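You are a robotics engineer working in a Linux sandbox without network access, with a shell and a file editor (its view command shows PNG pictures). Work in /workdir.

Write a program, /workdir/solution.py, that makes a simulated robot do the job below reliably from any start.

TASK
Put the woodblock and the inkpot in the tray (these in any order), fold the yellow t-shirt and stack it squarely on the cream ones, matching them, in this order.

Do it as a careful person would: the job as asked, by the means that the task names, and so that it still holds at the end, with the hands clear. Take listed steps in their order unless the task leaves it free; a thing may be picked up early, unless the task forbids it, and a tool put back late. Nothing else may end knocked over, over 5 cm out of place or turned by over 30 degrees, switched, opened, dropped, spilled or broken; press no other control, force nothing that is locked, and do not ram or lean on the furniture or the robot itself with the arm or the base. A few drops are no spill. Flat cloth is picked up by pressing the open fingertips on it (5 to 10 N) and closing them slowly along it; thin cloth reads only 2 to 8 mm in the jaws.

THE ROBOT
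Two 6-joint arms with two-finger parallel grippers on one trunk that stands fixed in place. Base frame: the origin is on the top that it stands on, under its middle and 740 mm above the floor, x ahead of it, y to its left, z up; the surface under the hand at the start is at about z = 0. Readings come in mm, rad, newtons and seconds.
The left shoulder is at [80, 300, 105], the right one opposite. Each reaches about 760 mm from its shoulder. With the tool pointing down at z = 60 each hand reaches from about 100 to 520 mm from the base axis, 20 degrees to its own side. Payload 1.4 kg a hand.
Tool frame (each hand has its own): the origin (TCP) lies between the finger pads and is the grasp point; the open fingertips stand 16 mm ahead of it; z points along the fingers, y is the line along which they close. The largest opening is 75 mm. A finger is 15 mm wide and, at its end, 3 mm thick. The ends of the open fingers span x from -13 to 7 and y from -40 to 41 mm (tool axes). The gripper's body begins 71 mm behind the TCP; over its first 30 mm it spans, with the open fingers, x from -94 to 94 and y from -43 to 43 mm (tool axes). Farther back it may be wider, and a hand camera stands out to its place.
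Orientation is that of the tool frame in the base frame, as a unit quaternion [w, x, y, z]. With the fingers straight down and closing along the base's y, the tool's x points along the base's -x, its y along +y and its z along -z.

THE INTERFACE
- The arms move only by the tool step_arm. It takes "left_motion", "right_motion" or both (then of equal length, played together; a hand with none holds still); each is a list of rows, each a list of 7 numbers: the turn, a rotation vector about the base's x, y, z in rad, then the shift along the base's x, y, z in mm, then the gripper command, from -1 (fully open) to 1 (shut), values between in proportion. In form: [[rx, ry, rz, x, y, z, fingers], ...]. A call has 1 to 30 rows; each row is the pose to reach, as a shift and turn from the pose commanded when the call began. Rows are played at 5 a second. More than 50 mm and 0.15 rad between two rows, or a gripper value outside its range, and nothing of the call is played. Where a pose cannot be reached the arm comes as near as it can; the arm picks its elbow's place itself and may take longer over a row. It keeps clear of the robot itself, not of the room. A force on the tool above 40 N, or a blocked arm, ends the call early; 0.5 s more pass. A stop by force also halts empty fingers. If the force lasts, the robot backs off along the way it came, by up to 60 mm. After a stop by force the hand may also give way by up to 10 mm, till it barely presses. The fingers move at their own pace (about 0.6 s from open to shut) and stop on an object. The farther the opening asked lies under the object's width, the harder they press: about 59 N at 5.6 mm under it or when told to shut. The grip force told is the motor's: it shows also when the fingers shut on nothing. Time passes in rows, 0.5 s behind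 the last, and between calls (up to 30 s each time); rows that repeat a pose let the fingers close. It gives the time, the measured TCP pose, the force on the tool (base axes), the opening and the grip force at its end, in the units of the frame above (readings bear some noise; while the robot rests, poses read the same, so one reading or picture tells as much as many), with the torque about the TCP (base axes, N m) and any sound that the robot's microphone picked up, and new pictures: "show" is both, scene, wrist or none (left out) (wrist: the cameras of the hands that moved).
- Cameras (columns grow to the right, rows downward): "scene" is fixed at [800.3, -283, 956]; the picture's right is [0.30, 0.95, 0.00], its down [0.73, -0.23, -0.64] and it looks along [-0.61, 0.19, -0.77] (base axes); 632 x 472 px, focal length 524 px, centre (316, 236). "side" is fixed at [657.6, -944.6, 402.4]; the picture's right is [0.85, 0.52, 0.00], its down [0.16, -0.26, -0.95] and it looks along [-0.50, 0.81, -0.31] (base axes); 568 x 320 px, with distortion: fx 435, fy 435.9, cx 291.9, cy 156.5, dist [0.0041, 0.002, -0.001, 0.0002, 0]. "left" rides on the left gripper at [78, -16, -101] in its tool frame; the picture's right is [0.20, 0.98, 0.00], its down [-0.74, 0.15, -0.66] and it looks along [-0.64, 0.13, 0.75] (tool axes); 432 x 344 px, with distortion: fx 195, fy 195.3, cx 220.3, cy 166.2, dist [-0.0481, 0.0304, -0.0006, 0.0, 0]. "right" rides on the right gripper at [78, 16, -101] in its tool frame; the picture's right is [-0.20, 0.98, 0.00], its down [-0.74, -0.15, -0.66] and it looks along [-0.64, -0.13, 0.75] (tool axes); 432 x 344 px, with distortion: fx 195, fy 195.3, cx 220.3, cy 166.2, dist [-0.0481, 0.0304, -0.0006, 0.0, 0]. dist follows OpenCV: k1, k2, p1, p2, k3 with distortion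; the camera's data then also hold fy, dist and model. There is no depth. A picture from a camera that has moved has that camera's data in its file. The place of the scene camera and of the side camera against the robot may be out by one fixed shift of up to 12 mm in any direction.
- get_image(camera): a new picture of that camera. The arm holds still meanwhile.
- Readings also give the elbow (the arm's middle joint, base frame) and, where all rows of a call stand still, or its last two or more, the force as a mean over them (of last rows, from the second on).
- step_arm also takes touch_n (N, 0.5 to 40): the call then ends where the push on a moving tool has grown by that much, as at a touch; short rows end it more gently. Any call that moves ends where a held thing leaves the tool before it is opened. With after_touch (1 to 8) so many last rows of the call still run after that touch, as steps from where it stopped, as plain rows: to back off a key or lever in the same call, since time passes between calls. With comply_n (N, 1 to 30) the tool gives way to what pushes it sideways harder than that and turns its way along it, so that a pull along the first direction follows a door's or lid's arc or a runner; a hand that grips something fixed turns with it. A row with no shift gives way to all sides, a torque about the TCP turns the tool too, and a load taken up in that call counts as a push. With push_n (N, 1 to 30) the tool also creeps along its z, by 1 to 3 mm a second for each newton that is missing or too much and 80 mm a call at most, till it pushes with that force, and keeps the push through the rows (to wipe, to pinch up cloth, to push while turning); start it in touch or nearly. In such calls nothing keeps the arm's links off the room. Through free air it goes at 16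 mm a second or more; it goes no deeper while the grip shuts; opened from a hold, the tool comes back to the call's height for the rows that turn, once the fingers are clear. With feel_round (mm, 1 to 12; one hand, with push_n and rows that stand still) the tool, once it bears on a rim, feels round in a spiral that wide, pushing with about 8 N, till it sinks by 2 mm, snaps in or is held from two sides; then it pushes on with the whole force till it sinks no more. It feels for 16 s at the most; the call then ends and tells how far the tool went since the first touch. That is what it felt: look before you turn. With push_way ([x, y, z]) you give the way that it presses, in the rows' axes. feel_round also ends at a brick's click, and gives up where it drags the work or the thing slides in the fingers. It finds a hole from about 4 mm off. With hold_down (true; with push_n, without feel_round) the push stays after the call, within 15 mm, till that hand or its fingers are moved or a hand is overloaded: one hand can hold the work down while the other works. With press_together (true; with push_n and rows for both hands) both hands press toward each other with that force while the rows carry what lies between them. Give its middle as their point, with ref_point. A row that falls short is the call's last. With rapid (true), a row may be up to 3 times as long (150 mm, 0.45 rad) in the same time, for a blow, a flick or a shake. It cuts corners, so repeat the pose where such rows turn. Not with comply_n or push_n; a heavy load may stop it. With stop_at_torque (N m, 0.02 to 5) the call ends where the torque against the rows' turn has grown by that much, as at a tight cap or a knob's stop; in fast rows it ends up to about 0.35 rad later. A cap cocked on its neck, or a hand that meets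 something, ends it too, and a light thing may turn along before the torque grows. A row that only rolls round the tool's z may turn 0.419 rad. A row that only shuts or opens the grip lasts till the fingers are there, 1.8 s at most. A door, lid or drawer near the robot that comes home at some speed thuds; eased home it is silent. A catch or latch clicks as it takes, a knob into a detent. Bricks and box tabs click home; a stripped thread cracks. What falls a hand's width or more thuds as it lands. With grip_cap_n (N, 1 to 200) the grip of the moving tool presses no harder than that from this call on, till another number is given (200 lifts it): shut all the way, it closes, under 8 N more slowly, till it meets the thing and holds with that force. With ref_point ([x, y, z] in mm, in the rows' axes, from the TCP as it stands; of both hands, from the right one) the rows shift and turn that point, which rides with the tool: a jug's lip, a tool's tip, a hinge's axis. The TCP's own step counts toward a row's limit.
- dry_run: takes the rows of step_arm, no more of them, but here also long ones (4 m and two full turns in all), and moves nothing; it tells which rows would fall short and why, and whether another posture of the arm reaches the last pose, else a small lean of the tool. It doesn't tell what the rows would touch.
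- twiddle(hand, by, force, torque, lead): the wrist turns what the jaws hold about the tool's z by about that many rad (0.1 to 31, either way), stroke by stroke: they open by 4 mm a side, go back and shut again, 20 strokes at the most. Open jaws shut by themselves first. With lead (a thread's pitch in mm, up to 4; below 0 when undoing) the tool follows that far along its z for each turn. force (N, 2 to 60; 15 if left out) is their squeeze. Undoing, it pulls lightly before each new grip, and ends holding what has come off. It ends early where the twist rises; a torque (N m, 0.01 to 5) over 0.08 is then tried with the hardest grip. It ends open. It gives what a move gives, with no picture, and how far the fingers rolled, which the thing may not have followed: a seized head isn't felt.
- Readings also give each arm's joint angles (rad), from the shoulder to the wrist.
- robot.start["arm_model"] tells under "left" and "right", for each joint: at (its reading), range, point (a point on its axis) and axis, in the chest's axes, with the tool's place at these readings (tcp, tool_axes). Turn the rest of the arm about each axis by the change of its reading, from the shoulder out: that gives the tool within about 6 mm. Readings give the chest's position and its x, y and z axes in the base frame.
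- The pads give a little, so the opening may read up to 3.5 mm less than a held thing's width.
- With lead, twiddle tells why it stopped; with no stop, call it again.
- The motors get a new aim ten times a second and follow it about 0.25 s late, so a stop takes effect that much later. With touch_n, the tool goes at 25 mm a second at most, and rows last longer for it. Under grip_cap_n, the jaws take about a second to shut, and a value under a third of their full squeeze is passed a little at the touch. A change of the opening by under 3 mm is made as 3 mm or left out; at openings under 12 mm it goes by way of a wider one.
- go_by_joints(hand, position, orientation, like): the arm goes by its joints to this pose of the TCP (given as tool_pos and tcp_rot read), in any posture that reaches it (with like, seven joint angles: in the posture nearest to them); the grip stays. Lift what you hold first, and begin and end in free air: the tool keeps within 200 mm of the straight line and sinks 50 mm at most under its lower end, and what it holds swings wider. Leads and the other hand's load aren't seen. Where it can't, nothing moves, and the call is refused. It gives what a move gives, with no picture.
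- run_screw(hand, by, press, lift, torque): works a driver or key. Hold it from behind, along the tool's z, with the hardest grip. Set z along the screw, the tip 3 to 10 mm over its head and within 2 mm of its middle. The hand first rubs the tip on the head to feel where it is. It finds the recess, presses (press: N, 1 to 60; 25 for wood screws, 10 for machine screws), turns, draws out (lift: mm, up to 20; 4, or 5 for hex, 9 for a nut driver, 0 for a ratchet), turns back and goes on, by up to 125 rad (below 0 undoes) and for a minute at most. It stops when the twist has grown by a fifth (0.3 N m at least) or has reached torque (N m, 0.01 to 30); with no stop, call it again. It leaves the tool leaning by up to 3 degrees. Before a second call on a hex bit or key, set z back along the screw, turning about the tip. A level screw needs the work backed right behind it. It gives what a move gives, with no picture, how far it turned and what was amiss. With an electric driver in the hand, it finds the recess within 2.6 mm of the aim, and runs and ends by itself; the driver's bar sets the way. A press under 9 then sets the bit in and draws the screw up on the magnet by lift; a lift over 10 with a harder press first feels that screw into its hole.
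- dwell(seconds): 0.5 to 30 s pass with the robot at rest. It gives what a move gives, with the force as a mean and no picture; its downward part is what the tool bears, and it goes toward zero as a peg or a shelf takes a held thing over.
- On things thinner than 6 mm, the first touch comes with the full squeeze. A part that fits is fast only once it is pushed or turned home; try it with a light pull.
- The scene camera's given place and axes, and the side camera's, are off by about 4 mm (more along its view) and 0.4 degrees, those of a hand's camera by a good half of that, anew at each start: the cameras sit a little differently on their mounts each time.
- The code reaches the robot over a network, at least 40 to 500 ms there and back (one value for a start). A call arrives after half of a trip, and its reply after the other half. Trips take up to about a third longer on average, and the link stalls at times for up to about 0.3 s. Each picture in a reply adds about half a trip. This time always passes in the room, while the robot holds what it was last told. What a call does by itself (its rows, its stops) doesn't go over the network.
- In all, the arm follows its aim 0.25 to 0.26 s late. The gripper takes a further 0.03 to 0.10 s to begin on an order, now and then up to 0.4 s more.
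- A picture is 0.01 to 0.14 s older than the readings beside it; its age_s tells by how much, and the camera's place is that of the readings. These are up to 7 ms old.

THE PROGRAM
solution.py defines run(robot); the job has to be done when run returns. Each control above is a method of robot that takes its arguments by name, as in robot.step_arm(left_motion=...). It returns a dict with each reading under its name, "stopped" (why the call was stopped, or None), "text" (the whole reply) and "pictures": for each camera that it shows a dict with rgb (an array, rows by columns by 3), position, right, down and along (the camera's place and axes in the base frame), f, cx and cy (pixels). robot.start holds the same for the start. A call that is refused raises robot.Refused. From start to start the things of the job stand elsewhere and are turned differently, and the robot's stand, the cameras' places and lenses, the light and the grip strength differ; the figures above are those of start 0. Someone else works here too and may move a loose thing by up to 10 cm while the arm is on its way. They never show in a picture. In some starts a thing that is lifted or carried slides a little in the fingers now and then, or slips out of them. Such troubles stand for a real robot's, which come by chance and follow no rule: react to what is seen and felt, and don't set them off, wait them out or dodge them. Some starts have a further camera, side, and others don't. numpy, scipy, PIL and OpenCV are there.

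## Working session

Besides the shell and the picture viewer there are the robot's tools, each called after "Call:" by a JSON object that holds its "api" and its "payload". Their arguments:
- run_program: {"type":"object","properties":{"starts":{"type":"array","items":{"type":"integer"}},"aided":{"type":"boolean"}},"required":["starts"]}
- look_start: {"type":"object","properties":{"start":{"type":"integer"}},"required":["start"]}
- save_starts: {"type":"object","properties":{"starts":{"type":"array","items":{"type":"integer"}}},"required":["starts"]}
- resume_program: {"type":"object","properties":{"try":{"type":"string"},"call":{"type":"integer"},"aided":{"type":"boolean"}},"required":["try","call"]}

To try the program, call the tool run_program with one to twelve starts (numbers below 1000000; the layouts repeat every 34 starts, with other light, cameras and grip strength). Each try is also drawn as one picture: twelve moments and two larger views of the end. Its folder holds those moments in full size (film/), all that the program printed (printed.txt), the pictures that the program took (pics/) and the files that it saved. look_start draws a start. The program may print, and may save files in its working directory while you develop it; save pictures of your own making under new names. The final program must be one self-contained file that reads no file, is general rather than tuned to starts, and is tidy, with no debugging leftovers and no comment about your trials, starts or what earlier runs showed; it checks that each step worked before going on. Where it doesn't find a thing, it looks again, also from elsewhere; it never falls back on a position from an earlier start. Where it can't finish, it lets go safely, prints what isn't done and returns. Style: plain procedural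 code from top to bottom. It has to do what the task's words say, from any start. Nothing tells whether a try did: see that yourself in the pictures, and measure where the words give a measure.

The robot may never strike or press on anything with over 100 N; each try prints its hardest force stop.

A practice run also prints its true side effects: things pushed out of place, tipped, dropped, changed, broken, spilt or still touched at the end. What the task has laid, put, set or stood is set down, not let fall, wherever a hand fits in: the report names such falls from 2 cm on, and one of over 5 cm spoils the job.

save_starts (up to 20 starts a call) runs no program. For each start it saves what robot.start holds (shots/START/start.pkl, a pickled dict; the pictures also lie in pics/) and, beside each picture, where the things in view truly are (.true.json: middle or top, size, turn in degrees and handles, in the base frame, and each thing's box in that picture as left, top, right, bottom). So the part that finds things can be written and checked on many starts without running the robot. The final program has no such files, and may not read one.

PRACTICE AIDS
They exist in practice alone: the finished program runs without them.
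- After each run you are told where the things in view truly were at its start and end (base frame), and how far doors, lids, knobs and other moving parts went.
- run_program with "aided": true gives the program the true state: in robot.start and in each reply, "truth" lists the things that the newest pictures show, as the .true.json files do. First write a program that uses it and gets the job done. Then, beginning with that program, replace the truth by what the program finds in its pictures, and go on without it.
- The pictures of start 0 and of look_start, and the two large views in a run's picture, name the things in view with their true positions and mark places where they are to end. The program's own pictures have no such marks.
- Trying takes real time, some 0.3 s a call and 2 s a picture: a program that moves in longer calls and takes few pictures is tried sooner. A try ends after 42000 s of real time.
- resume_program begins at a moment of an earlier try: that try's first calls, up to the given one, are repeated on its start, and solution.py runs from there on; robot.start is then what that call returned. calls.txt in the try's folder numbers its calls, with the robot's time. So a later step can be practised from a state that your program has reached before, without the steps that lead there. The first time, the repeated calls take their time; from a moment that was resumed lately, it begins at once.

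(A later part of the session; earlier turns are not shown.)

```bash
cd /workdir; ls; ls src dev | head -120; wc -l src/*.py; cat dev/build.sh
```

```text
dev
pics
runs
shots
solution.py
src
start0
truths.txt
dev:
all.py
b.sh
b_eyes006.py
bench.txt
bs.py
build.sh
chk.sh
chk2.sh
cloth.py
ctx.py
fake.py
fin.py
gaps.py
jit.py
kin.py
lab.py
lib0.py
lib1.py
lint.py
mont.py
moved.py
notes.py
p1.py
p13.py
p14.py
p16.py
p17.py
p19.py
p2.py
p_probe006.py
pair.sh
piles.py
probe006.py
r.sh
replay.py
sheet.py
sim.py
spy.py
src008
src010
src011
src012
src014
src015
src016
src017
src020
src021
src022
src023
strip.py
sub.py
t1.py
t10.py
t11.py
t12.py
t13.py
t14.py
t15.py
t16.py
t17.py
t18.py
t19.py
t2.py
t20.py
t21.py
t22.py
t23.py
t24.py
t25.py
t26.py
t27.py
t28.py
t29.py
t3.py
t30.py
t31.py
t32.py
t33.py
t34.py
t35.py
t36.py
t37.py
t38.py
t39.py
t4.py
t40.py
t41.py
t42.py
t43.py
t44.py
t45.py
t46.py
t47.py
t48.py
t49.py
t5.py
t50.py
t51.py
t52.py
t53.py
t54.py
t55.py
t56.py
t57.py
t58.py
t59.py
t6.py
t7.py
t8.py
t9.py
two.sh
util.py
var.py
var_sight.py
wall.py
wr.py

src:
  308 src/a_arms.py
  270 src/b_eyes.py
  166 src/c_hands.py
  100 src/d_things.py
  262 src/e_shirt.py
  140 src/f_run.py
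 1246 total
#!/bin/bash
# build.sh [extra parts]: solution.py = src + extras; without extras the '# dev' lines are left out
cd /workdir; if [ $# = 0 ]; then cat src/[a-f]_*.py | grep -v '  # dev$' > solution.py; else cat src/[a-f]_*.py "$@" > solution.py; fi; wc -l solution.py
```

```bash
cd /workdir; cat src/a_arms.py src/b_eyes.py
```

```text
"""Puts the inkpot and the woodblock in the tray, then folds the yellow t-shirt onto the cream ones.

The heap is dragged out by a sleeve until its shoulders show. Hung from these, the shirt is laid on the pile in half;
hung again from one side, it is laid down with both sides tucked under, so that its collar shows on top.

Lengths are in mm and angles in degrees, in the base frame. A frame is (x, y, heading).
"""
from itertools import product

import cv2
import numpy as np
from scipy.spatial.transform import Rotation

HANDS = ("left", "right")
OTHER = {"left": "right", "right": "left"}
BASE = {"left": np.array([60.0, 300.0, 0.0]), "right": np.array([60.0, -300.0, 0.0])}
DOWN = np.diag([-1.0, 1.0, -1.0])
TIP = 16.0
# The arm's links, the bend that is built into its elbow (rad), and the ranges of its joints (rad).
UPPER_ARM, FOREARM, WRIST, KNEE = 264.0, 252.3, 74.1, 0.24
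WRIST_TO_TIP = np.array([44.0, 0.0, 166.3 + TIP])
LIMITS = np.array([[-2.58, 2.58], [-1.536, 2.059], [0.035, 3.054],
                   [-1.536, 1.536], [-1.536, 1.536], [-2.059, 2.059]])
# Balls that cover a hand (tool axes, from the fingertips) and their radii; the arm's balls follow.
HAND_BALLS = np.array([[-3, 0, -18], [-24, 0, -56], [-20, -30, -98], [-20, 30, -98], [-68, -30, -98],
                       [-68, 30, -98], [-44, 0, -145], [-44, 0, -185], [80, 0, -120], [25, 0, -137]], float)
RADII = np.array([18, 34, 30, 30, 30, 30, 36, 42, 22, 16, 56, 44, 36, 36, 58, 66, 36, 36, 46], float)
LEANS, SWAYS = np.arange(-45.0, 106.0, 5.0), np.arange(-75.0, 76.0, 5.0)

# The newest readings and pictures, and what is known of the cameras and the tray.
now = {}


class Trouble(Exception):
    """A step has failed in a way that trying again has not mended."""


# ---------------------------------------------------------------- geometry

def wrap(angle):
    """The same angle between -180 and 180."""
    return (angle + 180.0) % 360.0 - 180.0


def unit(heading):
    """The unit vector along a heading."""
    return np.array([np.cos(np.radians(heading)), np.sin(np.radians(heading))])


def heading_of(vector):
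    """The heading of a vector, seen from above."""
    return np.degrees(np.arctan2(vector[1], vector[0]))


def placed(frame, along, across):
    """The point so far along a frame's axis and so far to its left."""
    return np.asarray(frame[:2]) + along * unit(frame[2]) + across * unit(frame[2] + 90)


def in_frame(frame, points):
    """How far along a frame's axis and how far to its left points lie."""
    return (np.asarray(points)[..., :2] - frame[:2]) @ np.array([unit(frame[2]), unit(frame[2] + 90)]).T


def at_height(points, z):
    """Points on the table, raised to z."""
    points = np.asarray(points, float)
    return np.concatenate([points, np.broadcast_to(z, points.shape[:-1])[..., None]], -1)


def radial(hand, point):
    """The heading from an arm's base to a point."""
    return heading_of(np.asarray(point[:2]) - BASE[hand][:2])


def attitude(yaw, lean, sway):
    """Tool axes. The fingers close along yaw + 90, lean toward yaw and sway toward yaw + 90."""
    lean, sway = np.broadcast_arrays(np.radians(lean), np.radians(sway))
    tilt = Rotation.from_rotvec(np.stack([sway, -lean, 0 * lean], -1).reshape(-1, 3)).as_matrix()
    turn = Rotation.from_rotvec([0, 0, np.radians(yaw)]).as_matrix()
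    return (turn @ tilt @ DOWN).reshape(lean.shape + (3, 3))


# ---------------------------------------------------------------- the arms

def tool_axes(hand):
    """The tool's axes as columns."""
    return Rotation.from_quat(np.roll(now[hand + "_tcp_rot"], -1)).as_matrix()


def tip_of(hand):
    """The point between the fingertips."""
    return np.array(now[hand + "_tool_pos"]) + TIP * tool_axes(hand)[:, 2]


def attitude_of(hand):
    """Yaw, lean and sway of a hand as it stands."""
    axes = tool_axes(hand)
    pivot = np.cross([0, 0, -1], axes[:, 2])
    tilt = pivot * np.arccos(np.clip(-axes[2, 2], -1, 1)) / max(np.linalg.norm(pivot), 1e-9)
    yaw = heading_of(-Rotation.from_rotvec(-tilt).apply(axes[:, 0]))
    yaw = radial(hand, tip_of(hand)) + wrap(yaw - radial(hand, tip_of(hand)))
    return yaw, -np.degrees(tilt[:2] @ unit(yaw + 90)), np.degrees(tilt[:2] @ unit(yaw))


def arm_shape(hand, tip, axes):
    """For fingertips at tip with any number of attitudes: the strain of each, and the arm's balls."""
    wrist = tip - axes @ WRIST_TO_TIP - BASE[hand]
    slew, radius = np.arctan2(wrist[..., 1], wrist[..., 0]), np.hypot(wrist[..., 0], wrist[..., 1])
    c, s = np.cos(slew)[..., None], np.sin(slew)[..., None]
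    ahead, aside = c * axes[..., 0, :] + s * axes[..., 1, :], c * axes[..., 1, :] - s * axes[..., 0, :]
    pitch = np.arctan2(ahead[..., 2], axes[..., 2, 2])
    pitch = pitch + 2 * np.pi * (pitch < -1)
    r = radius - 20 - WRIST * np.sin(pitch)
    z = wrist[..., 2] - 105 - WRIST * np.cos(pitch)
    span = np.hypot(r, z)
    bend = np.arccos(np.clip((span ** 2 - UPPER_ARM ** 2 - FOREARM ** 2) / (2 * UPPER_ARM * FOREARM), -1, 1))
    lift = np.arctan2(r, z) - np.arctan2(FOREARM * np.sin(bend), UPPER_ARM + FOREARM * np.cos(bend))
    joints = np.stack([slew, lift, bend + KNEE, pitch - lift - bend - KNEE,
                       np.arcsin(np.clip(-aside[..., 2], -1, 1)), np.arctan2(aside[..., 0], aside[..., 1])], -1)
    margin = np.minimum(joints - LIMITS[:, 0], LIMITS[:, 1] - joints).min(-1)

    elbow = UPPER_ARM * np.stack([np.sin(lift), np.cos(lift)], -1)
    knee = elbow - 55 * np.stack([np.cos(lift + bend + KNEE), -np.sin(lift + bend + KNEE)], -1)
    end = np.stack([r, z], -1)
    motor = end + np.stack([np.sin(pitch), np.cos(pitch)], -1) @ [[WRIST, 64], [-64, WRIST]]
    links = np.stack([motor, end, (2 * end + knee) / 3, (end + 2 * knee) / 3, knee,
                      elbow, elbow * 0.68, elbow * 0.36, elbow * 0], -2) + [20, 105]
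    links = np.stack([c * links[..., 0], s * links[..., 0], links[..., 1]], -1) + BASE[hand]
    balls = np.concatenate([tip + np.einsum("...ij,kj->...ki", axes, HAND_BALLS), links], -2)

    own = gap(balls[..., :10, :], RADII[:10], balls[..., -3:, :], RADII[-3:])
    pole = (np.hypot(balls[..., 0], balls[..., 1]) - RADII).min(-1) - 45
    floor = (balls[..., 2:, 2] - RADII[2:]).min(-1) - 45
    strain = (barrier(margin, 0.16, 0.03) + barrier(UPPER_ARM + FOREARM - span, 32, 6) + barrier(own, 45, 20)
              + barrier(pole, 20, 0) + barrier(floor, 15, -25) + barrier(radius, 100, 30))
    return strain, balls


def barrier(value, easy, hard):
    """A cost that is 0 from easy on, 1 at hard, and grows steeply beyond."""
    excess = np.maximum((easy - value) / (easy - hard), 0)
    return excess ** 2 + 10 * np.maximum(excess - 1, 0)


def gap(balls, radii, others, other_radii):
    """The least distance between two sets of balls."""
    square = ((balls ** 2).sum(-1)[..., None] + (others ** 2).sum(-1)[..., None, :]
              - 2 * balls @ np.swapaxes(others, -1, -2))
    return (np.sqrt(np.maximum(square, 0)) - radii[:, None] - other_radii).min((-1, -2))


def crowding(balls, others, room=0):
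    """The cost of two arms being near each other."""
    return barrier(gap(balls, RADII, others, RADII) - room, 45, 12)


def balls_of(hand):
    """The balls of an arm as it stands."""
    return arm_shape(hand, tip_of(hand), tool_axes(hand))[1]


def grip_options(hand, point, yaws, wish=0):
    """Level attitudes at a point for these (yaw, cost), the easiest first: (cost, yaw, lean, balls)."""
    leans = np.arange(-30.0, 46.0, 5.0)
    options = []
    for yaw, cost in yaws:
        costs = cost + ((leans - wish) / 50) ** 2 + ((yaw - radial(hand, point)) / 150) ** 2
        for rise in (35, 0):
            strain, balls = arm_shape(hand, np.add(point, [0, 0, rise]), attitude(yaw, leans, 0))
            costs = costs + strain
        options += zip(costs, [yaw] * len(leans), leans, balls)
    return sorted(options, key=lambda option: option[0])[:80]


def yaws_for(hand, point, closing, slack):
    """The yaws that close the fingers along this heading, or within slack of it, each with its cost."""
    return [(radial(hand, point) + wrap(closing - 90 + half_turn + off - radial(hand, point)), (off / 25) ** 2)
            for half_turn in (0, 180) for off in np.arange(-slack, slack + 1, 5)]


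def best_grips(options):
    """Of each hand's options, those that are easiest together: their cost, the yaws and the leans."""
    lists = list(options.values())
    total = np.array([option[0] for option in lists[0]])
    if len(lists) == 2:
        first, second = (np.array([option[3] for option in each]) for each in lists)
        total = total[:, None] + [option[0] for option in lists[1]] + crowding(first[:, None], second)
    picks = {hand: options[hand][k] for hand, k in zip(options, np.unravel_index(total.argmin(), total.shape))}
    return total.min(), {hand: picks[hand][1] for hand in picks}, {hand: picks[hand][2] for hand in picks}


def easiest_leans(costs, first):
    """The smooth sequence of (lean, sway) from first on that has the least sum of the rows' costs."""
    total = costs[0] + ((LEANS[:, None] - first[0]) ** 2 + (SWAYS - first[1]) ** 2) / 150
    total[(abs(LEANS[:, None] - first[0]) > 18) | (abs(SWAYS - first[1]) > 18)] += 1e4
    steps = np.arange(-3, 4)
    effort = (steps[:, None] ** 2 + steps ** 2).ravel() / 12
    choices = []
    for cost in costs[1:]:
        near = np.lib.stride_tricks.sliding_window_view(np.pad(total, 3, constant_values=1e9), (7, 7))
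        near = near.reshape(total.shape + (49,)) + effort
        choices.append(near.argmin(-1))
        total = near.min(-1) + cost
    cells = [np.unravel_index(total.argmin(), total.shape)]
    for choice in reversed(choices):
        i, j = cells[-1]
        cells.append((i + choice[i, j] // 7 - 3, j + choice[i, j] % 7 - 3))
    return cells[::-1]


def sample_ways(ways, speed):
    """Rows (x, y, z, yaw, opening) through the waypoints, equally many for each hand."""
    rows = {hand: [np.array([*tip_of(hand), attitude_of(hand)[0], now["opening"][hand]])] for hand in ways}
    for k in range(max(len(way) for way in ways.values())):
        goals = {}
        for hand, way in ways.items():
            goals[hand] = rows[hand][-1].copy()
            given = way[min(k, len(way) - 1)]
            goals[hand][:len(given)] = given
        count = max(max(np.linalg.norm(goals[hand][:3] - rows[hand][-1][:3]) / (speed / 5),
                        abs(goals[hand][3] - rows[hand][-1][3]) / 15, 1) for hand in ways)
        for hand in ways:
            rows[hand] += list(np.linspace(rows[hand][-1], goals[hand], int(np.ceil(count - 0.2)) + 1)[1:])
    return {hand: np.array(rows[hand][1:]) for hand in ways}


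def plan(ways, speed, leans, room):
    """Rows (tip, axes, opening) for each hand, leant so as to reach and to keep clear of the other arm."""
    rows = sample_ways(ways, speed)
    spare = max([np.ceil(max(abs(attitude_of(hand)[1] - lean), abs(attitude_of(hand)[2])) / 15) - len(rows[hand])
                 for hand, lean in leans.items()] + [0])
    axes, costs, balls, chosen = {}, {}, {}, {}
    for hand in ways:
        rows[hand] = np.vstack([rows[hand][:1]] * int(spare) + [rows[hand]])
        wish = ((LEANS[:, None] - leans.get(hand, 0)) ** 2 + SWAYS ** 2) / 90 ** 2
        axes[hand] = np.array([attitude(row[3], LEANS[:, None], SWAYS) for row in rows[hand]])
        strains, balls[hand] = zip(*[arm_shape(hand, row[:3], each) for row, each in zip(rows[hand], axes[hand])])
        costs[hand] = np.array(strains) + wish
        if len(ways) == 2 and not any(now["opening"].values()):
            # Fingers that tilt along the line between the hands twist the cloth that they carry.
            line = unit(heading_of(rows["left"][-1] - rows["right"][-1]))
            costs[hand] += (axes[hand][..., :2, 2] @ line / 0.7) ** 2
        if hand in leans:
            costs[hand][-1] += 1e3 * (wish > 1e-6)
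    count = len(rows[hand])
    taken = {hand: [balls_of(hand)] * count for hand in HANDS if hand not in ways}
    for hand in list(ways) * len(ways):
        crowd = [crowding(mine, others, room) for mine, others in zip(balls[hand], taken.get(OTHER[hand], []))]
        total = costs[hand] + (np.array(crowd) if crowd else 0)
        chosen[hand] = easiest_leans(total, attitude_of(hand)[1:])
        taken[hand] = [each[cell] for each, cell in zip(balls[hand], chosen[hand])]
        now.setdefault("strain", {})[hand] = [round(float(each[cell]), 1) for each, cell in zip(total, chosen[hand])]  # dev
    return {hand: [(row[:3], each[cell], row[4]) for row, each, cell in zip(rows[hand], axes[hand], chosen[hand])]
            for hand in ways}


def play(rows, **options):
    """Runs rows (tip, axes, opening) as shifts from where the hands stand."""
    count = len(next(iter(rows.values())))
    for first in range(0, count, 30):
        call = dict(options)
        if first + 30 < count:
            call.pop("show", None)
        for hand in rows:
            start, facing = np.array(now[hand + "_tool_pos"]), tool_axes(hand)
            motion = [[*Rotation.from_matrix(axes @ facing.T).as_rotvec(), *(tip - TIP * axes[:, 2] - start),
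                       np.clip(1 - opening / 37.5, -1, 1)] for tip, axes, opening in rows[hand][first:first + 30]]
            call[hand + "_motion"] = np.array(motion).tolist()
            now["opening"][hand] = rows[hand][first:first + 30][-1][2]
        if "push_n" not in call:
            call["rapid"] = True
        now.update({"pictures": {}} | now["robot"].step_arm(**call))
        if now["stopped"] or "out of reach" in now["text"]:
            return


def soften(rows):
    """The rows, with more put in wherever a turn between two of them would be too long for the arm."""
    last = {hand: (tip_of(hand), tool_axes(hand)) for hand in rows}
    result = {hand: [] for hand in rows}
    for step in zip(*rows.values()):
        turns = {hand: Rotation.from_matrix(row[1] @ last[hand][1].T).as_rotvec() for hand, row in zip(rows, step)}
        parts = 1 + int(max(np.linalg.norm(turn) for turn in turns.values()) / 0.44)
        for hand, (tip, axes, opening) in zip(rows, step):
            for share in np.arange(1, parts + 1) / parts:
                result[hand].append((last[hand][0] + share * (tip - last[hand][0]),
                                     Rotation.from_rotvec(share * turns[hand]).as_matrix() @ last[hand][1], opening))
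            last[hand] = (tip, axes)
    return result


def move(ways, speed=350, leans=None, wait=0, **options):
    """Takes the fingertips through waypoints (x, y, z[, yaw[, opening]]), and rests there for wait rows.

    A hand in leans ends level with that lean.
    """
    for room in (0, 20, 40):
        rows = soften(plan(ways, speed, leans or {}, room))
        play({hand: rows[hand] + rows[hand][-1:] * wait for hand in rows}, **options)
        if "meet the other arm" not in now["text"]:
            return
        # Empty hands part and begin again; with something held, the arms tilt apart and then finish the move.
< truncated lines 304-308 >
..., way in ways.items()}


# ---------------------------------------------------------------- seeing

# Maps show the table from above, on this grid.
CELL = 2.0
CORNER = np.array([0.0, -840.0])
GRID = np.stack(np.meshgrid(np.arange(0, 680, CELL), np.arange(-840, 760, CELL), indexing="ij"), -1)
SQUARE = np.array([[-0.5, -0.5], [0.5, -0.5], [0.5, 0.5], [-0.5, 0.5]])
PILE_TOP, PILE_LENGTH, PILE_WIDTH, BOARD_WIDTH, TRAY_FLOOR = 48.0, 229.0, 189.0, 220.0, 10.0
PILE_OUTLINE = np.array([[-98, -55], [-86, -89], [103, -80], [108, 0], [103, 80], [-86, 89], [-98, 55]], float)
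# Each rigid thing's outline in its own frame, and the heights of its foot and its top.
SHAPES = {"tray": (SQUARE * [85, 180], 6.0, 28.0),
          "pile": (PILE_OUTLINE, PILE_TOP, PILE_TOP),
          "pile's corner": (PILE_OUTLINE, 10.0, PILE_TOP),
          "inkpot": (21 * unit(np.arange(0, 360, 20)).T, 0.0, 40.0),
          "woodblock": (SQUARE * [48, 36], 0.0, 20.0)}
# The shirt's upper edge: how far it lies below the neck's points, at these distances from its middle.
EDGE_ACROSS, EDGE_BELOW = [0, 25, 40, 54, 67, 100, 140], [13, 12, 8, 0, 10, 29, 45]


def project(camera, points):
    """Pixels of points, and their depths."""
    rays = np.asarray(points, float) - camera["position"]
    depth = rays @ camera["along"]
    x, y = (rays @ camera[axis] / np.maximum(depth, 1.0) for axis in ("right", "down"))
    x, y = np.clip(x, -3, 3), np.clip(y, -3, 3)
    if camera.get("dist") is not None:
        k1, k2, p1, p2, k3 = camera["dist"]
        r = np.minimum(x * x + y * y, 3.0)
        scale = 1 + r * (k1 + r * (k2 + r * k3))
        x, y = (x * scale + 2 * p1 * x * y + p2 * (r + 2 * x * x), y * scale + p1 * (r + 2 * y * y) + 2 * p2 * x * y)
    pixels = np.stack([camera["f"] * x + camera["cx"], camera.get("fy", camera["f"]) * y + camera["cy"]], -1)
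    return pixels, depth


def from_above(camera, image, z, grid=GRID):
    """An image of the camera's, drawn onto a level grid at height z; 0 where the camera does not look."""
    pixels, depth = project(camera, at_height(grid, z))
    pixels = np.where(depth[..., None] > 1, pixels, -9).astype(np.float32)
    return cv2.remap(image.astype(np.float32), pixels[..., 0], pixels[..., 1], cv2.INTER_LINEAR)


def read_map(image, points):
    """The values of a map at points on the table."""
    cells = ((np.asarray(points) - CORNER) / CELL).astype(np.float32)
    flat = cells.reshape(-1, 2)
    flat = np.pad(flat, ((0, -len(flat) % 256), (0, 0))).reshape(-1, 256, 2)
    values = cv2.remap(image.astype(np.float32), flat[..., 1], flat[..., 0], cv2.INTER_LINEAR)
    return values.ravel()[:cells.size // 2].reshape(cells.shape[:-1])


def pixels_in(camera, points):
    """The pixels that the hull of these points covers."""
    hull = cv2.convexHull(project(camera, points)[0].astype(np.int32))
    return cv2.fillConvexPoly(np.zeros(camera["rgb"].shape[:2], np.uint8), hull, 1)


def shadow_of(camera, balls, margin):
    """The pixels that these balls of an arm cover."""
    mask = np.zeros(camera["rgb"].shape[:2], np.uint8)
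    pixels, depths = project(camera, balls)
    for pixel, depth, radius in zip(pixels, depths, RADII):
        if depth > radius:
            cv2.circle(mask, tuple(pixel.astype(int)), int(camera["f"] * (radius + margin) / depth), 1, -1)
    return mask > 0


def own_fingers(camera, hand):
    """The pixels of a hand's camera that show the hand itself."""
    half = now[hand + "_grip_width"] / 2
    parts = [[(x, side * (half + y), z) for x, y, z in
              ((6, -1, 1), (6, 5, 1), (-13, -1, 1), (-13, 5, 1), (-80, -1, -80), (-80, 27, -80),
               (-2, -1, -80), (-2, 27, -75), (-2, 25, -62))] for side in (-1, 1)]
    parts.append([(x, y, z) for x in (-4, -90) for y in (-58, 58) for z in (-84, -150)])
    mask = np.max([pixels_in(camera, tip_of(hand) + np.array(part) @ tool_axes(hand).T) for part in parts], 0)
    return cv2.dilate(mask, np.ones((7, 7), np.uint8)) > 0


def hues(camera):
    """A picture's colours as logarithms: red over green, green over blue, and green."""
    red, green, blue = np.moveaxis(np.log(cv2.GaussianBlur(camera["rgb"].astype(np.float32), (0, 0), 0.7) + 4), 2, 0)
    return np.stack([red - green, green - blue, green], -1)


def table_hues(camera):
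    """The colour of the bare table in this camera, against which all other colours are judged."""
    samples = from_above(camera, hues(camera), 0.0, GRID[50:235:3, 210:720:3]).reshape(-1, 3)
    grey = samples[(abs(samples[:, :2] - [-0.03, 0.12]).max(1) < 0.2) & (samples[:, 2] > 3)]
    return np.median(grey[grey[:, 2] > np.median(grey[:, 2]) - 0.4], 0)


def look(name):
    """The newest picture of a camera, with its colours, its field (middle, radius) and what the arms leave free."""
    pictures = now["pictures"] if name in now["pictures"] else now["robot"].get_image(camera=name)["pictures"]
    camera = dict(pictures[name])
    camera["position"] = camera["position"] + now["scene shift"] * (name == "scene")
    camera["field"] = (tip_of(name), 330) if name in HANDS else (BASE["left"] + [270, -100, 0], 560)
    camera["warm"], camera["golden"], camera["bright"] = np.moveaxis(hues(camera) - now["table"][name], 2, 0)
    covered = [own_fingers(camera, hand) if hand == name else shadow_of(camera, balls_of(hand), 12) for hand in HANDS]
    camera["free"] = ~(covered[0] | covered[1])
    return camera


def likeness(camera, name):
    """+1 where a picture has this thing's colour, -1 where it has another, 0 where something is in the way."""
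    warm, golden, bright = camera["warm"], camera["golden"], camera["bright"]
    margins = {"tray": (-golden - 0.24, -warm - 0.05),
               "pile": ((bright - 0.25) / 2, 0.11 - golden),
               "pile's corner": (2 * (warm - 0.04), 0.16 - golden, golden + 0.16),
               "inkpot": (golden / 2 - warm - 0.12, golden + 0.06, -warm - 0.06),
               "woodblock": ((warm + golden - 0.18) / 2, warm + 0.08, golden - warm + 0.09),
               "shirt": (golden - 0.37, golden - 1.3 * warm - 0.14)}[name]
    score = np.clip(np.min(margins, 0) / 0.06, -1, 1)
    if name == "pile's corner":
        # Close up, the pile's top may be too bright to show any colour.
        score = np.where((camera["rgb"].min(-1) > 210) & (bright > 0.2), 1, score)
    if name == "woodblock":
        # The board's edge and the pile's side have much the same colour as the block.
        edge = [(*placed(now["tray"], along, across), z)
                for along in (-56, 316) for across, z in ((85, 6), (116, 6), (90, 45))]
        score = np.where(pixels_in(camera, edge), np.minimum(score, 0), score)
    cover = {"tray": "inkpot", "pile": "shirt"}.get(name)
    clear = camera["free"] & (likeness(camera, cover) <= 0) if cover else camera["free"]
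    return np.where(clear, score, np.maximum(score, 0) * (name != "pile"))


def fit_shape(camera, score, name, guess, lift):
    """The frame near guess in which a thing's silhouette best covers its colour, and the goodness of that fit."""
    outline, foot, top = SHAPES[name]
    size = np.linalg.norm(outline, axis=1).max()
    cell = size / 70
    steps = np.arange(-130, 131) * cell
    seen = from_above(camera, score, top + lift, guess[:2] + np.stack(np.meshgrid(steps, steps, indexing="ij"), -1))
    eye = np.asarray(camera["position"])
    shrink = (eye[2] - top - lift) / (eye[2] - foot - lift)

    def masks(frame):
        """The thing's top, and its top with its sides."""
        corners = np.array([placed(frame, *corner) for corner in outline])
        for points in (corners, np.vstack([corners, eye[:2] + shrink * (corners - eye[:2])])):
            cells = np.round(16 * ((points - guess[:2])[:, ::-1] / cell + 130)).astype(np.int32)
            yield cv2.fillConvexPoly(np.zeros(seen.shape, np.uint8), cv2.convexHull(cells), 1, shift=4)

    on_top, on_sides = np.minimum(seen, 0) * 0.7, np.maximum(seen, 0.3 * seen)

    def cover(frame):
        """Its top must have its colour; its sides, which may lie in shade, count for less."""
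        return sum(cv2.mean(values, mask)[0] * cv2.countNonZero(mask)
                   for values, mask in zip((on_top, on_sides), masks(frame)))

    turns = {"woodblock": range(0, 180, 30), "tray": (-20, 0, 20), "pile": (-20, 0, 20)}.get(name, [0])
    frames = [np.add(guess, [0, 0, turn]) for turn in turns]
    may_turn = name not in ("inkpot", "pile's corner")
    moves = np.vstack([np.zeros(3), np.eye(3), -np.eye(3)]) * [1, 1, 70 / size * may_turn]
    for step in np.repeat([8, 4, 2, 1], 5) * cell:
        frames = [max(frame + step * moves, key=cover) for frame in frames]
        frames = sorted(frames, key=cover)[-1 if step < 5 * cell else 0:]
    face, whole = masks(frames[-1])
    ring = cv2.dilate(whole, np.ones((41, 41))) - cv2.dilate(whole, np.ones((11, 11)))
    return frames[-1], cv2.mean(np.maximum(seen, 0), face)[0] - 2 * cv2.mean(np.maximum(seen, 0), ring)[0]


def find(name, camera, field=None, lift=0.0, misses=()):
    """The frame of a rigid thing that this picture shows within a field, or None; misses were tried in vain."""
    outline, _, top = SHAPES[name]
    near, within = field or camera["field"]
    score = likeness(camera, name)
    seen = np.maximum(from_above(camera, score, top + lift), 0)
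    width = np.ptp(outline, axis=0).mean() / CELL
    response = cv2.blur(seen, (int(width),) * 2) - cv2.blur(seen, (int(2.5 * width),) * 2)
    response[np.linalg.norm(GRID - near[:2], axis=-1) > within] = 0
    fits = [(None, 0.35 if name == "tray" else 0.55)]
    for _ in range(3):
        peak = np.unravel_index(response.argmax(), response.shape)
        if response[peak] > 0.2:
            frame, goodness = fit_shape(camera, score, name, np.append(GRID[peak], 0), lift)
            fits.append((frame, goodness - 0.2 * sum(np.linalg.norm(frame[:2] - miss[:2]) < 40 for miss in misses)))
        response[np.linalg.norm(GRID - GRID[peak], axis=-1) < 1.2 * width * CELL] = 0
    now.setdefault("fits", []).append((name, [round(fit[1], 2) for fit in fits[1:]]))  # dev
    return max(fits, key=lambda fit: fit[1])[0]


def pile_beside(hand, pile):
    """The pile's frame as told by its corner next to a hand's fingertips, where the hand's tilt matters least."""
    camera = look(hand)
    circle = at_height(tip_of(hand)[:2] + 70 * unit(np.arange(0, 360, 10)).T, PILE_TOP)
    near = pixels_in(camera, circle) * camera["free"]
    return fit_shape(camera, likeness(camera, "pile's corner") * near, "pile's corner", pile, 0)[0]


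def behind_pile(camera, pile):
    """A map of the table that the pile hides from a camera."""
    eye = np.asarray(camera["position"])
    crossing = GRID + (eye[:2] - GRID) * PILE_TOP / eye[2]
    return (abs(in_frame(pile, crossing)) < [PILE_LENGTH / 2, PILE_WIDTH / 2]).all(-1)


def shirt_map(camera, z):
    """The yellow shirt from above: +1 on it (its print too), -1 beside it, 0 where that is not seen."""
    steep = np.linalg.norm(GRID - camera["position"][:2], axis=-1) < 2.2 * (camera["position"][2] - z)
    seen = from_above(camera, likeness(camera, "shirt"), z) * steep
    yellow = cv2.morphologyEx((seen > 0.1).astype(np.uint8), cv2.MORPH_OPEN, np.ones((3, 3)))
    # The shirt is the largest yellow patch, with those that only a finger or an arm parts from it.
    covered = from_above(camera, ~camera["free"], z) * cv2.dilate(yellow, np.ones((31, 31))) > 0
    labels = cv2.connectedComponents(cv2.dilate(yellow | covered, np.ones((3, 3))))[1] * yellow
    patch = yellow * (labels == np.bincount(labels.ravel(), yellow.ravel()).argmax()) * (yellow.sum() > 150)
    cv2.drawContours(patch, cv2.findContours(patch, cv2.RETR_EXTERNAL, cv2.CHAIN_APPROX_NONE)[0], -1, 1, -1)
    core, near = cv2.erode(patch, np.ones((3, 3))) > 0, cv2.dilate(patch, np.ones((5, 5))) > 0
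    return np.where(core, 1, np.where(near, seen, -abs(seen))).astype(np.float32)


def distance_to_edge(shirt):
    """Signed distance to the shirt's edge, positive outside."""
    inside = (shirt > 0).astype(np.uint8)
    outward, inward = (np.minimum(cv2.distanceTransform(mask, cv2.DIST_L2, 5), 99) for mask in (1 - inside, inside))
    return CELL * (outward - inward + inside - 0.5)


def find_collar(shirt, guess, doubt, span, buried):
    """The misfit and the frame of the shirt's upper edge (between the neck's points, down the body) near a guess.

    span is the stretch of that edge to look at; buried is the misfit of a piece that has more cloth beyond it.
    """
    across = np.linspace(*span, 45)
    line = np.stack([np.interp(abs(across), EDGE_ACROSS, EDGE_BELOW), across], -1)
    weights = np.interp(abs(across), [70, 132], [1, 0.5])
    # The back of the neck may lie lower than it does on a flat shirt.
    leeway = np.interp(abs(across), [20, 50], [0.3, 1])
    distance = distance_to_edge(shirt)

    def misfit(frames):
        """The mean distance from the line in each of these frames to the edge that is seen."""
        along = unit(frames[:, 2]).T[:, None]
        points = frames[:, None, :2] + line[:, :1] * along + line[:, 1:] * along[..., ::-1] * [-1, 1]
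        beyond, outside = read_map(shirt, points - 9 * along), read_map(distance, points)
        errors = np.where(abs(beyond) < 0.05, 3, np.minimum(np.maximum(-outside, outside * leeway), 9))
        return np.where(beyond > 0.5, buried, errors) @ weights / weights.sum()

    steps = np.stack(np.meshgrid(*[np.linspace(-1, 1, 25)] * 3), -1).reshape(-1, 3)
    frames = guess + steps * doubt
    for spread in (0.12, 0.02):
        costs = misfit(frames) + 0.6 * (((frames - guess) / doubt) ** 2).sum(1)
        frames = frames[costs.argmin()] + steps[::7] * spread * doubt
    return misfit(frames).min(), frames[misfit(frames).argmin()]


def edge_along(shirt, start, heading, length):
    """How far from start, going along heading, the shirt is first seen; nan where its edge is hidden."""
    steps = np.arange(0.0, length)
    values = read_map(shirt, start + steps[:, None] * unit(heading))
    first = np.argmax(values > 0.1)
    return steps[first] - 0.5 if first > 4 and values[first - 4] < -0.3 else np.nan


def end_of(shirt, heading, radius, near=None):
    """The middle of the cloth within radius of the shirt's farthest point along heading, or None."""
    points = GRID[shirt > 0]
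    if near is not None:
        points = points[np.linalg.norm(points - near[:2], axis=1) < 70]
    if len(points) < 100:
        return None
    tip = points[np.argsort(points @ unit(heading))[-6:]].mean(0)
    return points[np.linalg.norm(points - tip, axis=1) < radius].mean(0)


def inside_edge(shirt, point, inward, inset, doubt):
    """The point so far inside the shirt's edge, on the line through a point near it; that point if no edge is seen."""
    depth = edge_along(shirt, point - (inset + doubt + 5) * unit(inward), inward, 2 * doubt + 5)
    return point if np.isnan(depth) else point + (depth - doubt - 5) * unit(inward)
```

```bash
cd /workdir; tail -8 src/a_arms.py; cat src/c_hands.py src/d_things.py
```

```text
        if "meet the other arm" not in now["text"]:
            return
        # Empty hands part and begin again; with something held, the arms tilt apart and then finish the move.
        if all(now["opening"].values()):
            play({hand: [(tip_of(hand) + [0, 60 * outward, 25], tool_axes(hand), now["opening"][hand])]
                  for hand, outward in zip(HANDS, (1, -1))})
        else:
            ways = {hand: [tip_of(hand)] * 2 + way[-1:] for hand, way in ways.items()}


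# ---------------------------------------------------------------- moves of the hands

TRAVEL, HOVER = 140.0, 36.0


def here(hand):
    """Where a hand stands, as a waypoint."""
    return np.array([*tip_of(hand), attitude_of(hand)[0]])


def holds(hand):
    """Whether a hand is shut on something."""
    return now["opening"][hand] == 0 and now[hand + "_grip_width"] > 0.5


def swing(hand, goal, yaw, opening):
    """Waypoints up to the height of travel and round the arm's base to goal."""
    start = here(hand)
    start[2] = max(start[2], TRAVEL)
    polar = [(np.linalg.norm(point[:2] - BASE[hand][:2]), radial(hand, point), point[2], roll - radial(hand, point))
             for point, roll in ((start, start[3]), (np.asarray(goal), yaw))]
    return [start] + [(*(BASE[hand][:2] + r * unit(heading)), z, heading + roll, opening)
                      for r, heading, z, roll in np.linspace(*polar, 4)[1:]]


def hidden(balls, points):
    """Which of the points an arm hides from the scene camera."""
    rays = points - now["scene"]["position"]
    rays /= np.linalg.norm(rays, axis=1, keepdims=True)
    centres = balls - now["scene"]["position"]
    return ((centres ** 2).sum(1) - (rays @ centres.T) ** 2 < (RADII + 15) ** 2).any(1)


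def parking(hand, points):
    """Waypoints to the nearest place where an arm hides least of these points."""
    options = []
    for heading in range(-105, 61, 15) if hand == "right" else range(-30, 61, 15):
        for radius in (220, 380) if heading <= 30 else (220,):
            tip = np.array([*(BASE[hand][:2] + radius * unit(heading)), 170])
            strain, balls = arm_shape(hand, tip, attitude(heading, 10, 0))
            cost = hidden(balls, points).mean() + np.linalg.norm(tip - tip_of(hand)) / 8000
            options.append((cost + strain / 10 + (abs(tip[1]) < 140), heading, *tip))
    _, heading, *tip = min(options)
    return swing(hand, tip, heading, now["opening"][hand])


def clear_view(frame, length, width, z):
    """The scene camera's picture of a rectangle, taken with the arms out of the way; of two if one will not do."""
    points = at_height([placed(frame, a * length, b * width) for a in np.linspace(-0.5, 0.5, 9)
                        for b in np.linspace(-0.5, 0.5, 9)], z)
    pictures = []
    while len(pictures) < 2 and len(points) > 4:
        move({hand: parking(hand, points) for hand in HANDS}, 600, show="scene")
        pictures.append(look("scene"))
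        points = points[hidden(balls_of("left"), points) | hidden(balls_of("right"), points)]
    first, last = pictures[0], pictures[-1]
    return first | {key: np.where(first["free"], first[key], last[key]) for key in ("warm", "golden", "bright", "free")}


def views(frame, length, width, z):
    """Pictures of a rectangle, as many as it takes: the scene camera's, then a hand's from several places."""
    yield clear_view(frame, length, width, z)
    hand = "left" if frame[1] > -100 else "right"
    radius = np.clip(np.linalg.norm(frame[:2] - BASE[hand][:2]) - 90, 210, 380)
    for heading in radial(hand, frame) + np.array([0, -20, 20]):
        spot = (*(BASE[hand][:2] + radius * unit(heading)), 230)
        move(giving_way({hand: swing(hand, spot, heading, 75)}), 500, wait=1, show="wrist")
        yield look(hand)


def locate(name, frame, length, width, misses=()):
    """The frame of a rigid thing that is expected in or near a rectangle."""
    for camera in views(frame, length, width, 20):
        found = find(name, camera, misses=misses)
        if found is not None:
            return found
    raise Trouble(f"the {name} is nowhere to be seen")


def let_go(hands, opening, **options):
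    """Opens the fingers and draws them back and up; a tilted hand rises so that its lower finger does not dig in."""
    rows = {}
    for hand in hands:
        tip, axes, width = tip_of(hand), tool_axes(hand), now[hand + "_grip_width"]
        lift = (opening - width) / 2 * abs(axes[2, 1])
        rows[hand] = [(tip - back * axes[:, 2] + [0, 0, rise + lift], axes, width + share * (opening - width))
                      for back, rise, share in ((0, 0, 0.6), (0, 0, 1), (12, 3, 1), (25, 20, 1))]
    play(rows, **options)


def giving_way(ways):
    """The ways, and one for the other hand: if it holds cloth, it stays and may tilt; else it steps aside if near."""
    for hand, outward in zip(HANDS, (1, -1)):
        if hand not in ways and holds(hand):
            return ways | {hand: [tip_of(hand)]}
        if hand not in ways:
            edge = max(outward * point[1] for point in ways[OTHER[hand]]) + 260
            if outward * tip_of(hand)[1] < edge:
                return ways | {hand: swing(hand, (290, outward * max(edge + 30, 300), 170), 0, now["opening"][hand])}
    return ways


def hover(points, yaws, z, opening, **wishes):
    """Brings open hands just over their points, each with the easiest of its yaws; returns their leans."""
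    _, yaws, leans = best_grips({hand: grip_options(hand, (*points[hand], z), yaws[hand], wishes.get(hand, 0))
                                 for hand in points})
    ways = {hand: swing(hand, (*point, 110 + z / 2), yaws[hand], opening) + [(*point, z + HOVER, yaws[hand], opening)]
            for hand, point in points.items()}
    move(giving_way(ways), 500, leans, wait=1, show="wrist")
    return leans


def pinch(points, z, leans, opening, widths, force, nudges, tilt=(0, 0, 0)):
    """Presses the open fingertips on the cloth and shuts them; tilt is a rotation vector that sets them truly level.

    A hand that holds less or more than widths tries again, shifted by the first or the second of its nudges.
    """
    for tries_left in (2, 1, 0):
        aims = {}
        for hand, point in points.items():
            # A leaning hand slides forward as it presses.
            aim = point - leans[hand] / 4 * unit(here(hand)[3])
            aims[hand] = [(*aim, max(tip_of(hand)[2], z + 25), here(hand)[3], opening), (*aim, z + 7)]
        move(giving_way(aims), 100, {hand: leans[hand] for hand in points})
        if any(tilt):
            turn = Rotation.from_rotvec(tilt).as_matrix()
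            play({hand: [(tip_of(hand), turn @ tool_axes(hand), opening)] for hand in points})
        play({hand: [(tip_of(hand), tool_axes(hand), share * opening) for share in (1, 1, 1, 0.6, 0.25, 0)]
              for hand in points}, push_n=force, push_way=[0, 0, -1])
        if now["stopped"]:
            play({hand: [(tip_of(hand), tool_axes(hand), 0)] for hand in points})
        held = {hand: now[hand + "_grip_width"] for hand in points}
        now.setdefault("notes", []).append(("held", held))  # dev
        points = {hand: point + nudges[hand][int(held[hand] > widths[1])] for hand, point in points.items()
                  if held[hand] < 1.1 or tries_left and not widths[0] <= held[hand] <= widths[1]}
        if not points:
            return
        let_go(points, opening)
        force = 10
    raise Trouble("the fingers do not get hold of the shirt")


def carry(ways, speed, **options):
    """Moves hands that hold the shirt, and makes sure that they still do."""
    move(ways, speed, **options)
    if not all(holds(hand) or now["opening"][hand] > 0 for hand in ways):
        raise Trouble("the shirt has slipped out of the fingers")


def upright(hand, waypoint):
    """The lean with which a hand can end level at a waypoint; none where that would strain the arm."""
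    cost, _, leans = best_grips({hand: grip_options(hand, waypoint[:3], [(waypoint[3], 0)])})
    return leans if cost < 1.5 else {}


def allowance(droop, height):
    """How much farther out and higher a drooping hand aims: it points down when it is low, and ahead when high."""
    return droop * np.array([np.interp(height, [30, 170, 350], shares) for shares in ([1, 0.65, 0.35], [0.3, 0.8, 1])])


def reach(frame, hand, along, radius):
    """How far to the left of a frame's axis, so far along it, a hand is at this radius from its arm's base."""
    base = in_frame(frame, BASE[hand])
    return base[1] + np.sqrt(max(radius ** 2 - (along - base[0]) ** 2, 0))


# ---------------------------------------------------------------- the things that go in the tray

# How high above its foot each thing is gripped, and how far it is lifted to pass over the tray's rim.
GRIP_HEIGHT = {"inkpot": 15.0, "woodblock": 5.0}
LIFT = {"inkpot": 54.0, "woodblock": 49.0}
# The open fingers' outline (tool axes, from their tips) about as high up as the pile's top.
FINGER_OUTLINE = np.array([[x, y, -42] for x in (7, -48) for y in (-56, 0, 56)], float)


def grip_for(name, frame, pile):
    """The easiest yaw and lean for the left hand to take a thing with, clear of the pile."""
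    if name == "inkpot":
        yaws = [(radial("left", frame) + roll, 0) for roll in range(-105, 106, 15)]
    else:
        the_long_way = [(yaw, 0.6) for yaw, _ in yaws_for("left", frame, frame[2], 0)]
        yaws = yaws_for("left", frame, frame[2] + 90, 0) + the_long_way
    options = []
    for each in yaws:
        for cost, yaw, lean, _ in grip_options("left", (*frame[:2], GRIP_HEIGHT[name]), [each]):
            outline = in_frame(pile, frame[:2] + FINGER_OUTLINE @ attitude(yaw, lean, 0)[:2].T)
            room = (abs(outline) - [PILE_LENGTH / 2, PILE_WIDTH / 2]).max(1).min()
            options.append((cost + barrier(room, 15, 0), yaw, lean))
    return min(options)[1:]


def pick_up(name, frame, pile):
    """Closes in on a thing under the left hand's camera and grips it. Tells whether it holds it."""
    yaw, lean = grip_for(name, frame, pile)
    way, height = swing("left", (*frame[:2], TRAVEL), yaw, 75), 62.0
    aside = {"right": swing("right", (280, -330, 170), 0, 75)} if tip_of("right")[1] > -280 else {}
    for _ in range(6):
        move(aside | {"left": way + [(*frame[:2], height, yaw)]}, 500, {"left": lean}, wait=1, show="wrist")
        aside = {}
        seen = find(name, look("left"), (tip_of("left"), 130))
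        if seen is None:
            return False
        askew = 0 if name == "inkpot" else wrap(2 * (seen[2] - frame[2])) / 2
        steady = np.linalg.norm(seen[:2] - frame[:2]) < (25 if height > 30 else 10) and abs(askew) < 12
        if steady and height < 30:
            play({"left": [(tip_of("left"), tool_axes("left"), 0)] * 2}, grip_cap_n=40)
            return 28 < now["left_grip_width"] < 54
        frame = seen
        if steady:
            yaw += askew
            way, height = [(*frame[:2], 55, yaw)], GRIP_HEIGHT[name]
        else:
            yaw, lean = grip_for(name, frame, pile)
            way, height = [(*tip_of("left")[:2], 75), (*frame[:2], 75, yaw)], 62.0
    return False


def set_down(name, across, pile):
    """Carries what the left hand holds low over the table, and sets it in the tray so far from its middle."""
    start, held_lean, tray = tip_of("left"), attitude_of("left")[1], now["tray"]
    corner = placed(tray, 15, max(140, in_frame(tray, placed(pile, -PILE_LENGTH / 2, PILE_WIDTH / 2))[1] + 56))
    low = start[2] + (25 if in_frame(tray, start)[1] > 130 else LIFT[name])
    way = [(*start[:2], low - 12), (*start[:2], low), (*(corner + 0.25 * (start[:2] - corner)), low)]
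    for tries_left in (2, 1, 0):
        slot = placed(tray, 0, across)
        options = grip_options("left", (*slot, start[2] + 30), yaws_for("left", slot, tray[2] + 90, 10))
        _, yaw, lean, _ = min(options, key=lambda option: option[0] + ((option[2] - held_lean) / 25) ** 2)
        high = start[2] + LIFT[name] + 24 * abs(np.sin(np.radians(lean - held_lean)))
        way += [(*corner, high, yaw)] if way else []
        move({"left": way + [(*slot, high, yaw)]}, 160, {"left": lean}, wait=1, show="wrist")
        if "left the tool" in now["text"] or now["left_grip_width"] < 28:
            break
        seen = find("tray", look("left"), (tip_of("left"), 160))
        if seen is None:
            move({"left": [(*corner, high), (*start[:2], low), start]}, 160, {"left": held_lean}, wait=1)
            break
        steady, way = np.linalg.norm(seen[:2] - tray[:2]) < 35, []
        tray = now["tray"] = seen
        if steady or not tries_left:
            slot = placed(tray, 0, across)
            move({"left": [(*slot, high), (*slot, high - LIFT[name] + TRAY_FLOOR)]}, 80, {"left": lean}, wait=1)
            break
    let_go(["left"], max(now["left_grip_width"], 36) + 13, show="wrist")


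def stow(name, across, pile):
    """Puts a thing in the tray, so far from its middle. Returns how far from there it is seen to lie."""
    misses = []
    frame = find(name, now["overview"])
    for _ in range(7):
        if frame is None:
            frame = locate(name, np.array([*placed(pile, -40, 200), pile[2]]), 380, 340, misses)
        if (abs(in_frame(now["tray"], frame)) < [24, 72]).all():
            return in_frame(now["tray"], frame)[1]
        if pick_up(name, frame, pile):
            set_down(name, across, pile)
            frame = find(name, look("left"), (placed(now["tray"], 0, across), 35), TRAY_FLOOR)
        else:
            misses += [frame] if now["opening"]["left"] else []
            let_go(["left"], 75)
            frame = None
        if frame is None:
            now["tray"] = locate("tray", now["tray"], 140, 240)
    raise Trouble(f"the {name} could not be put in the tray")
```

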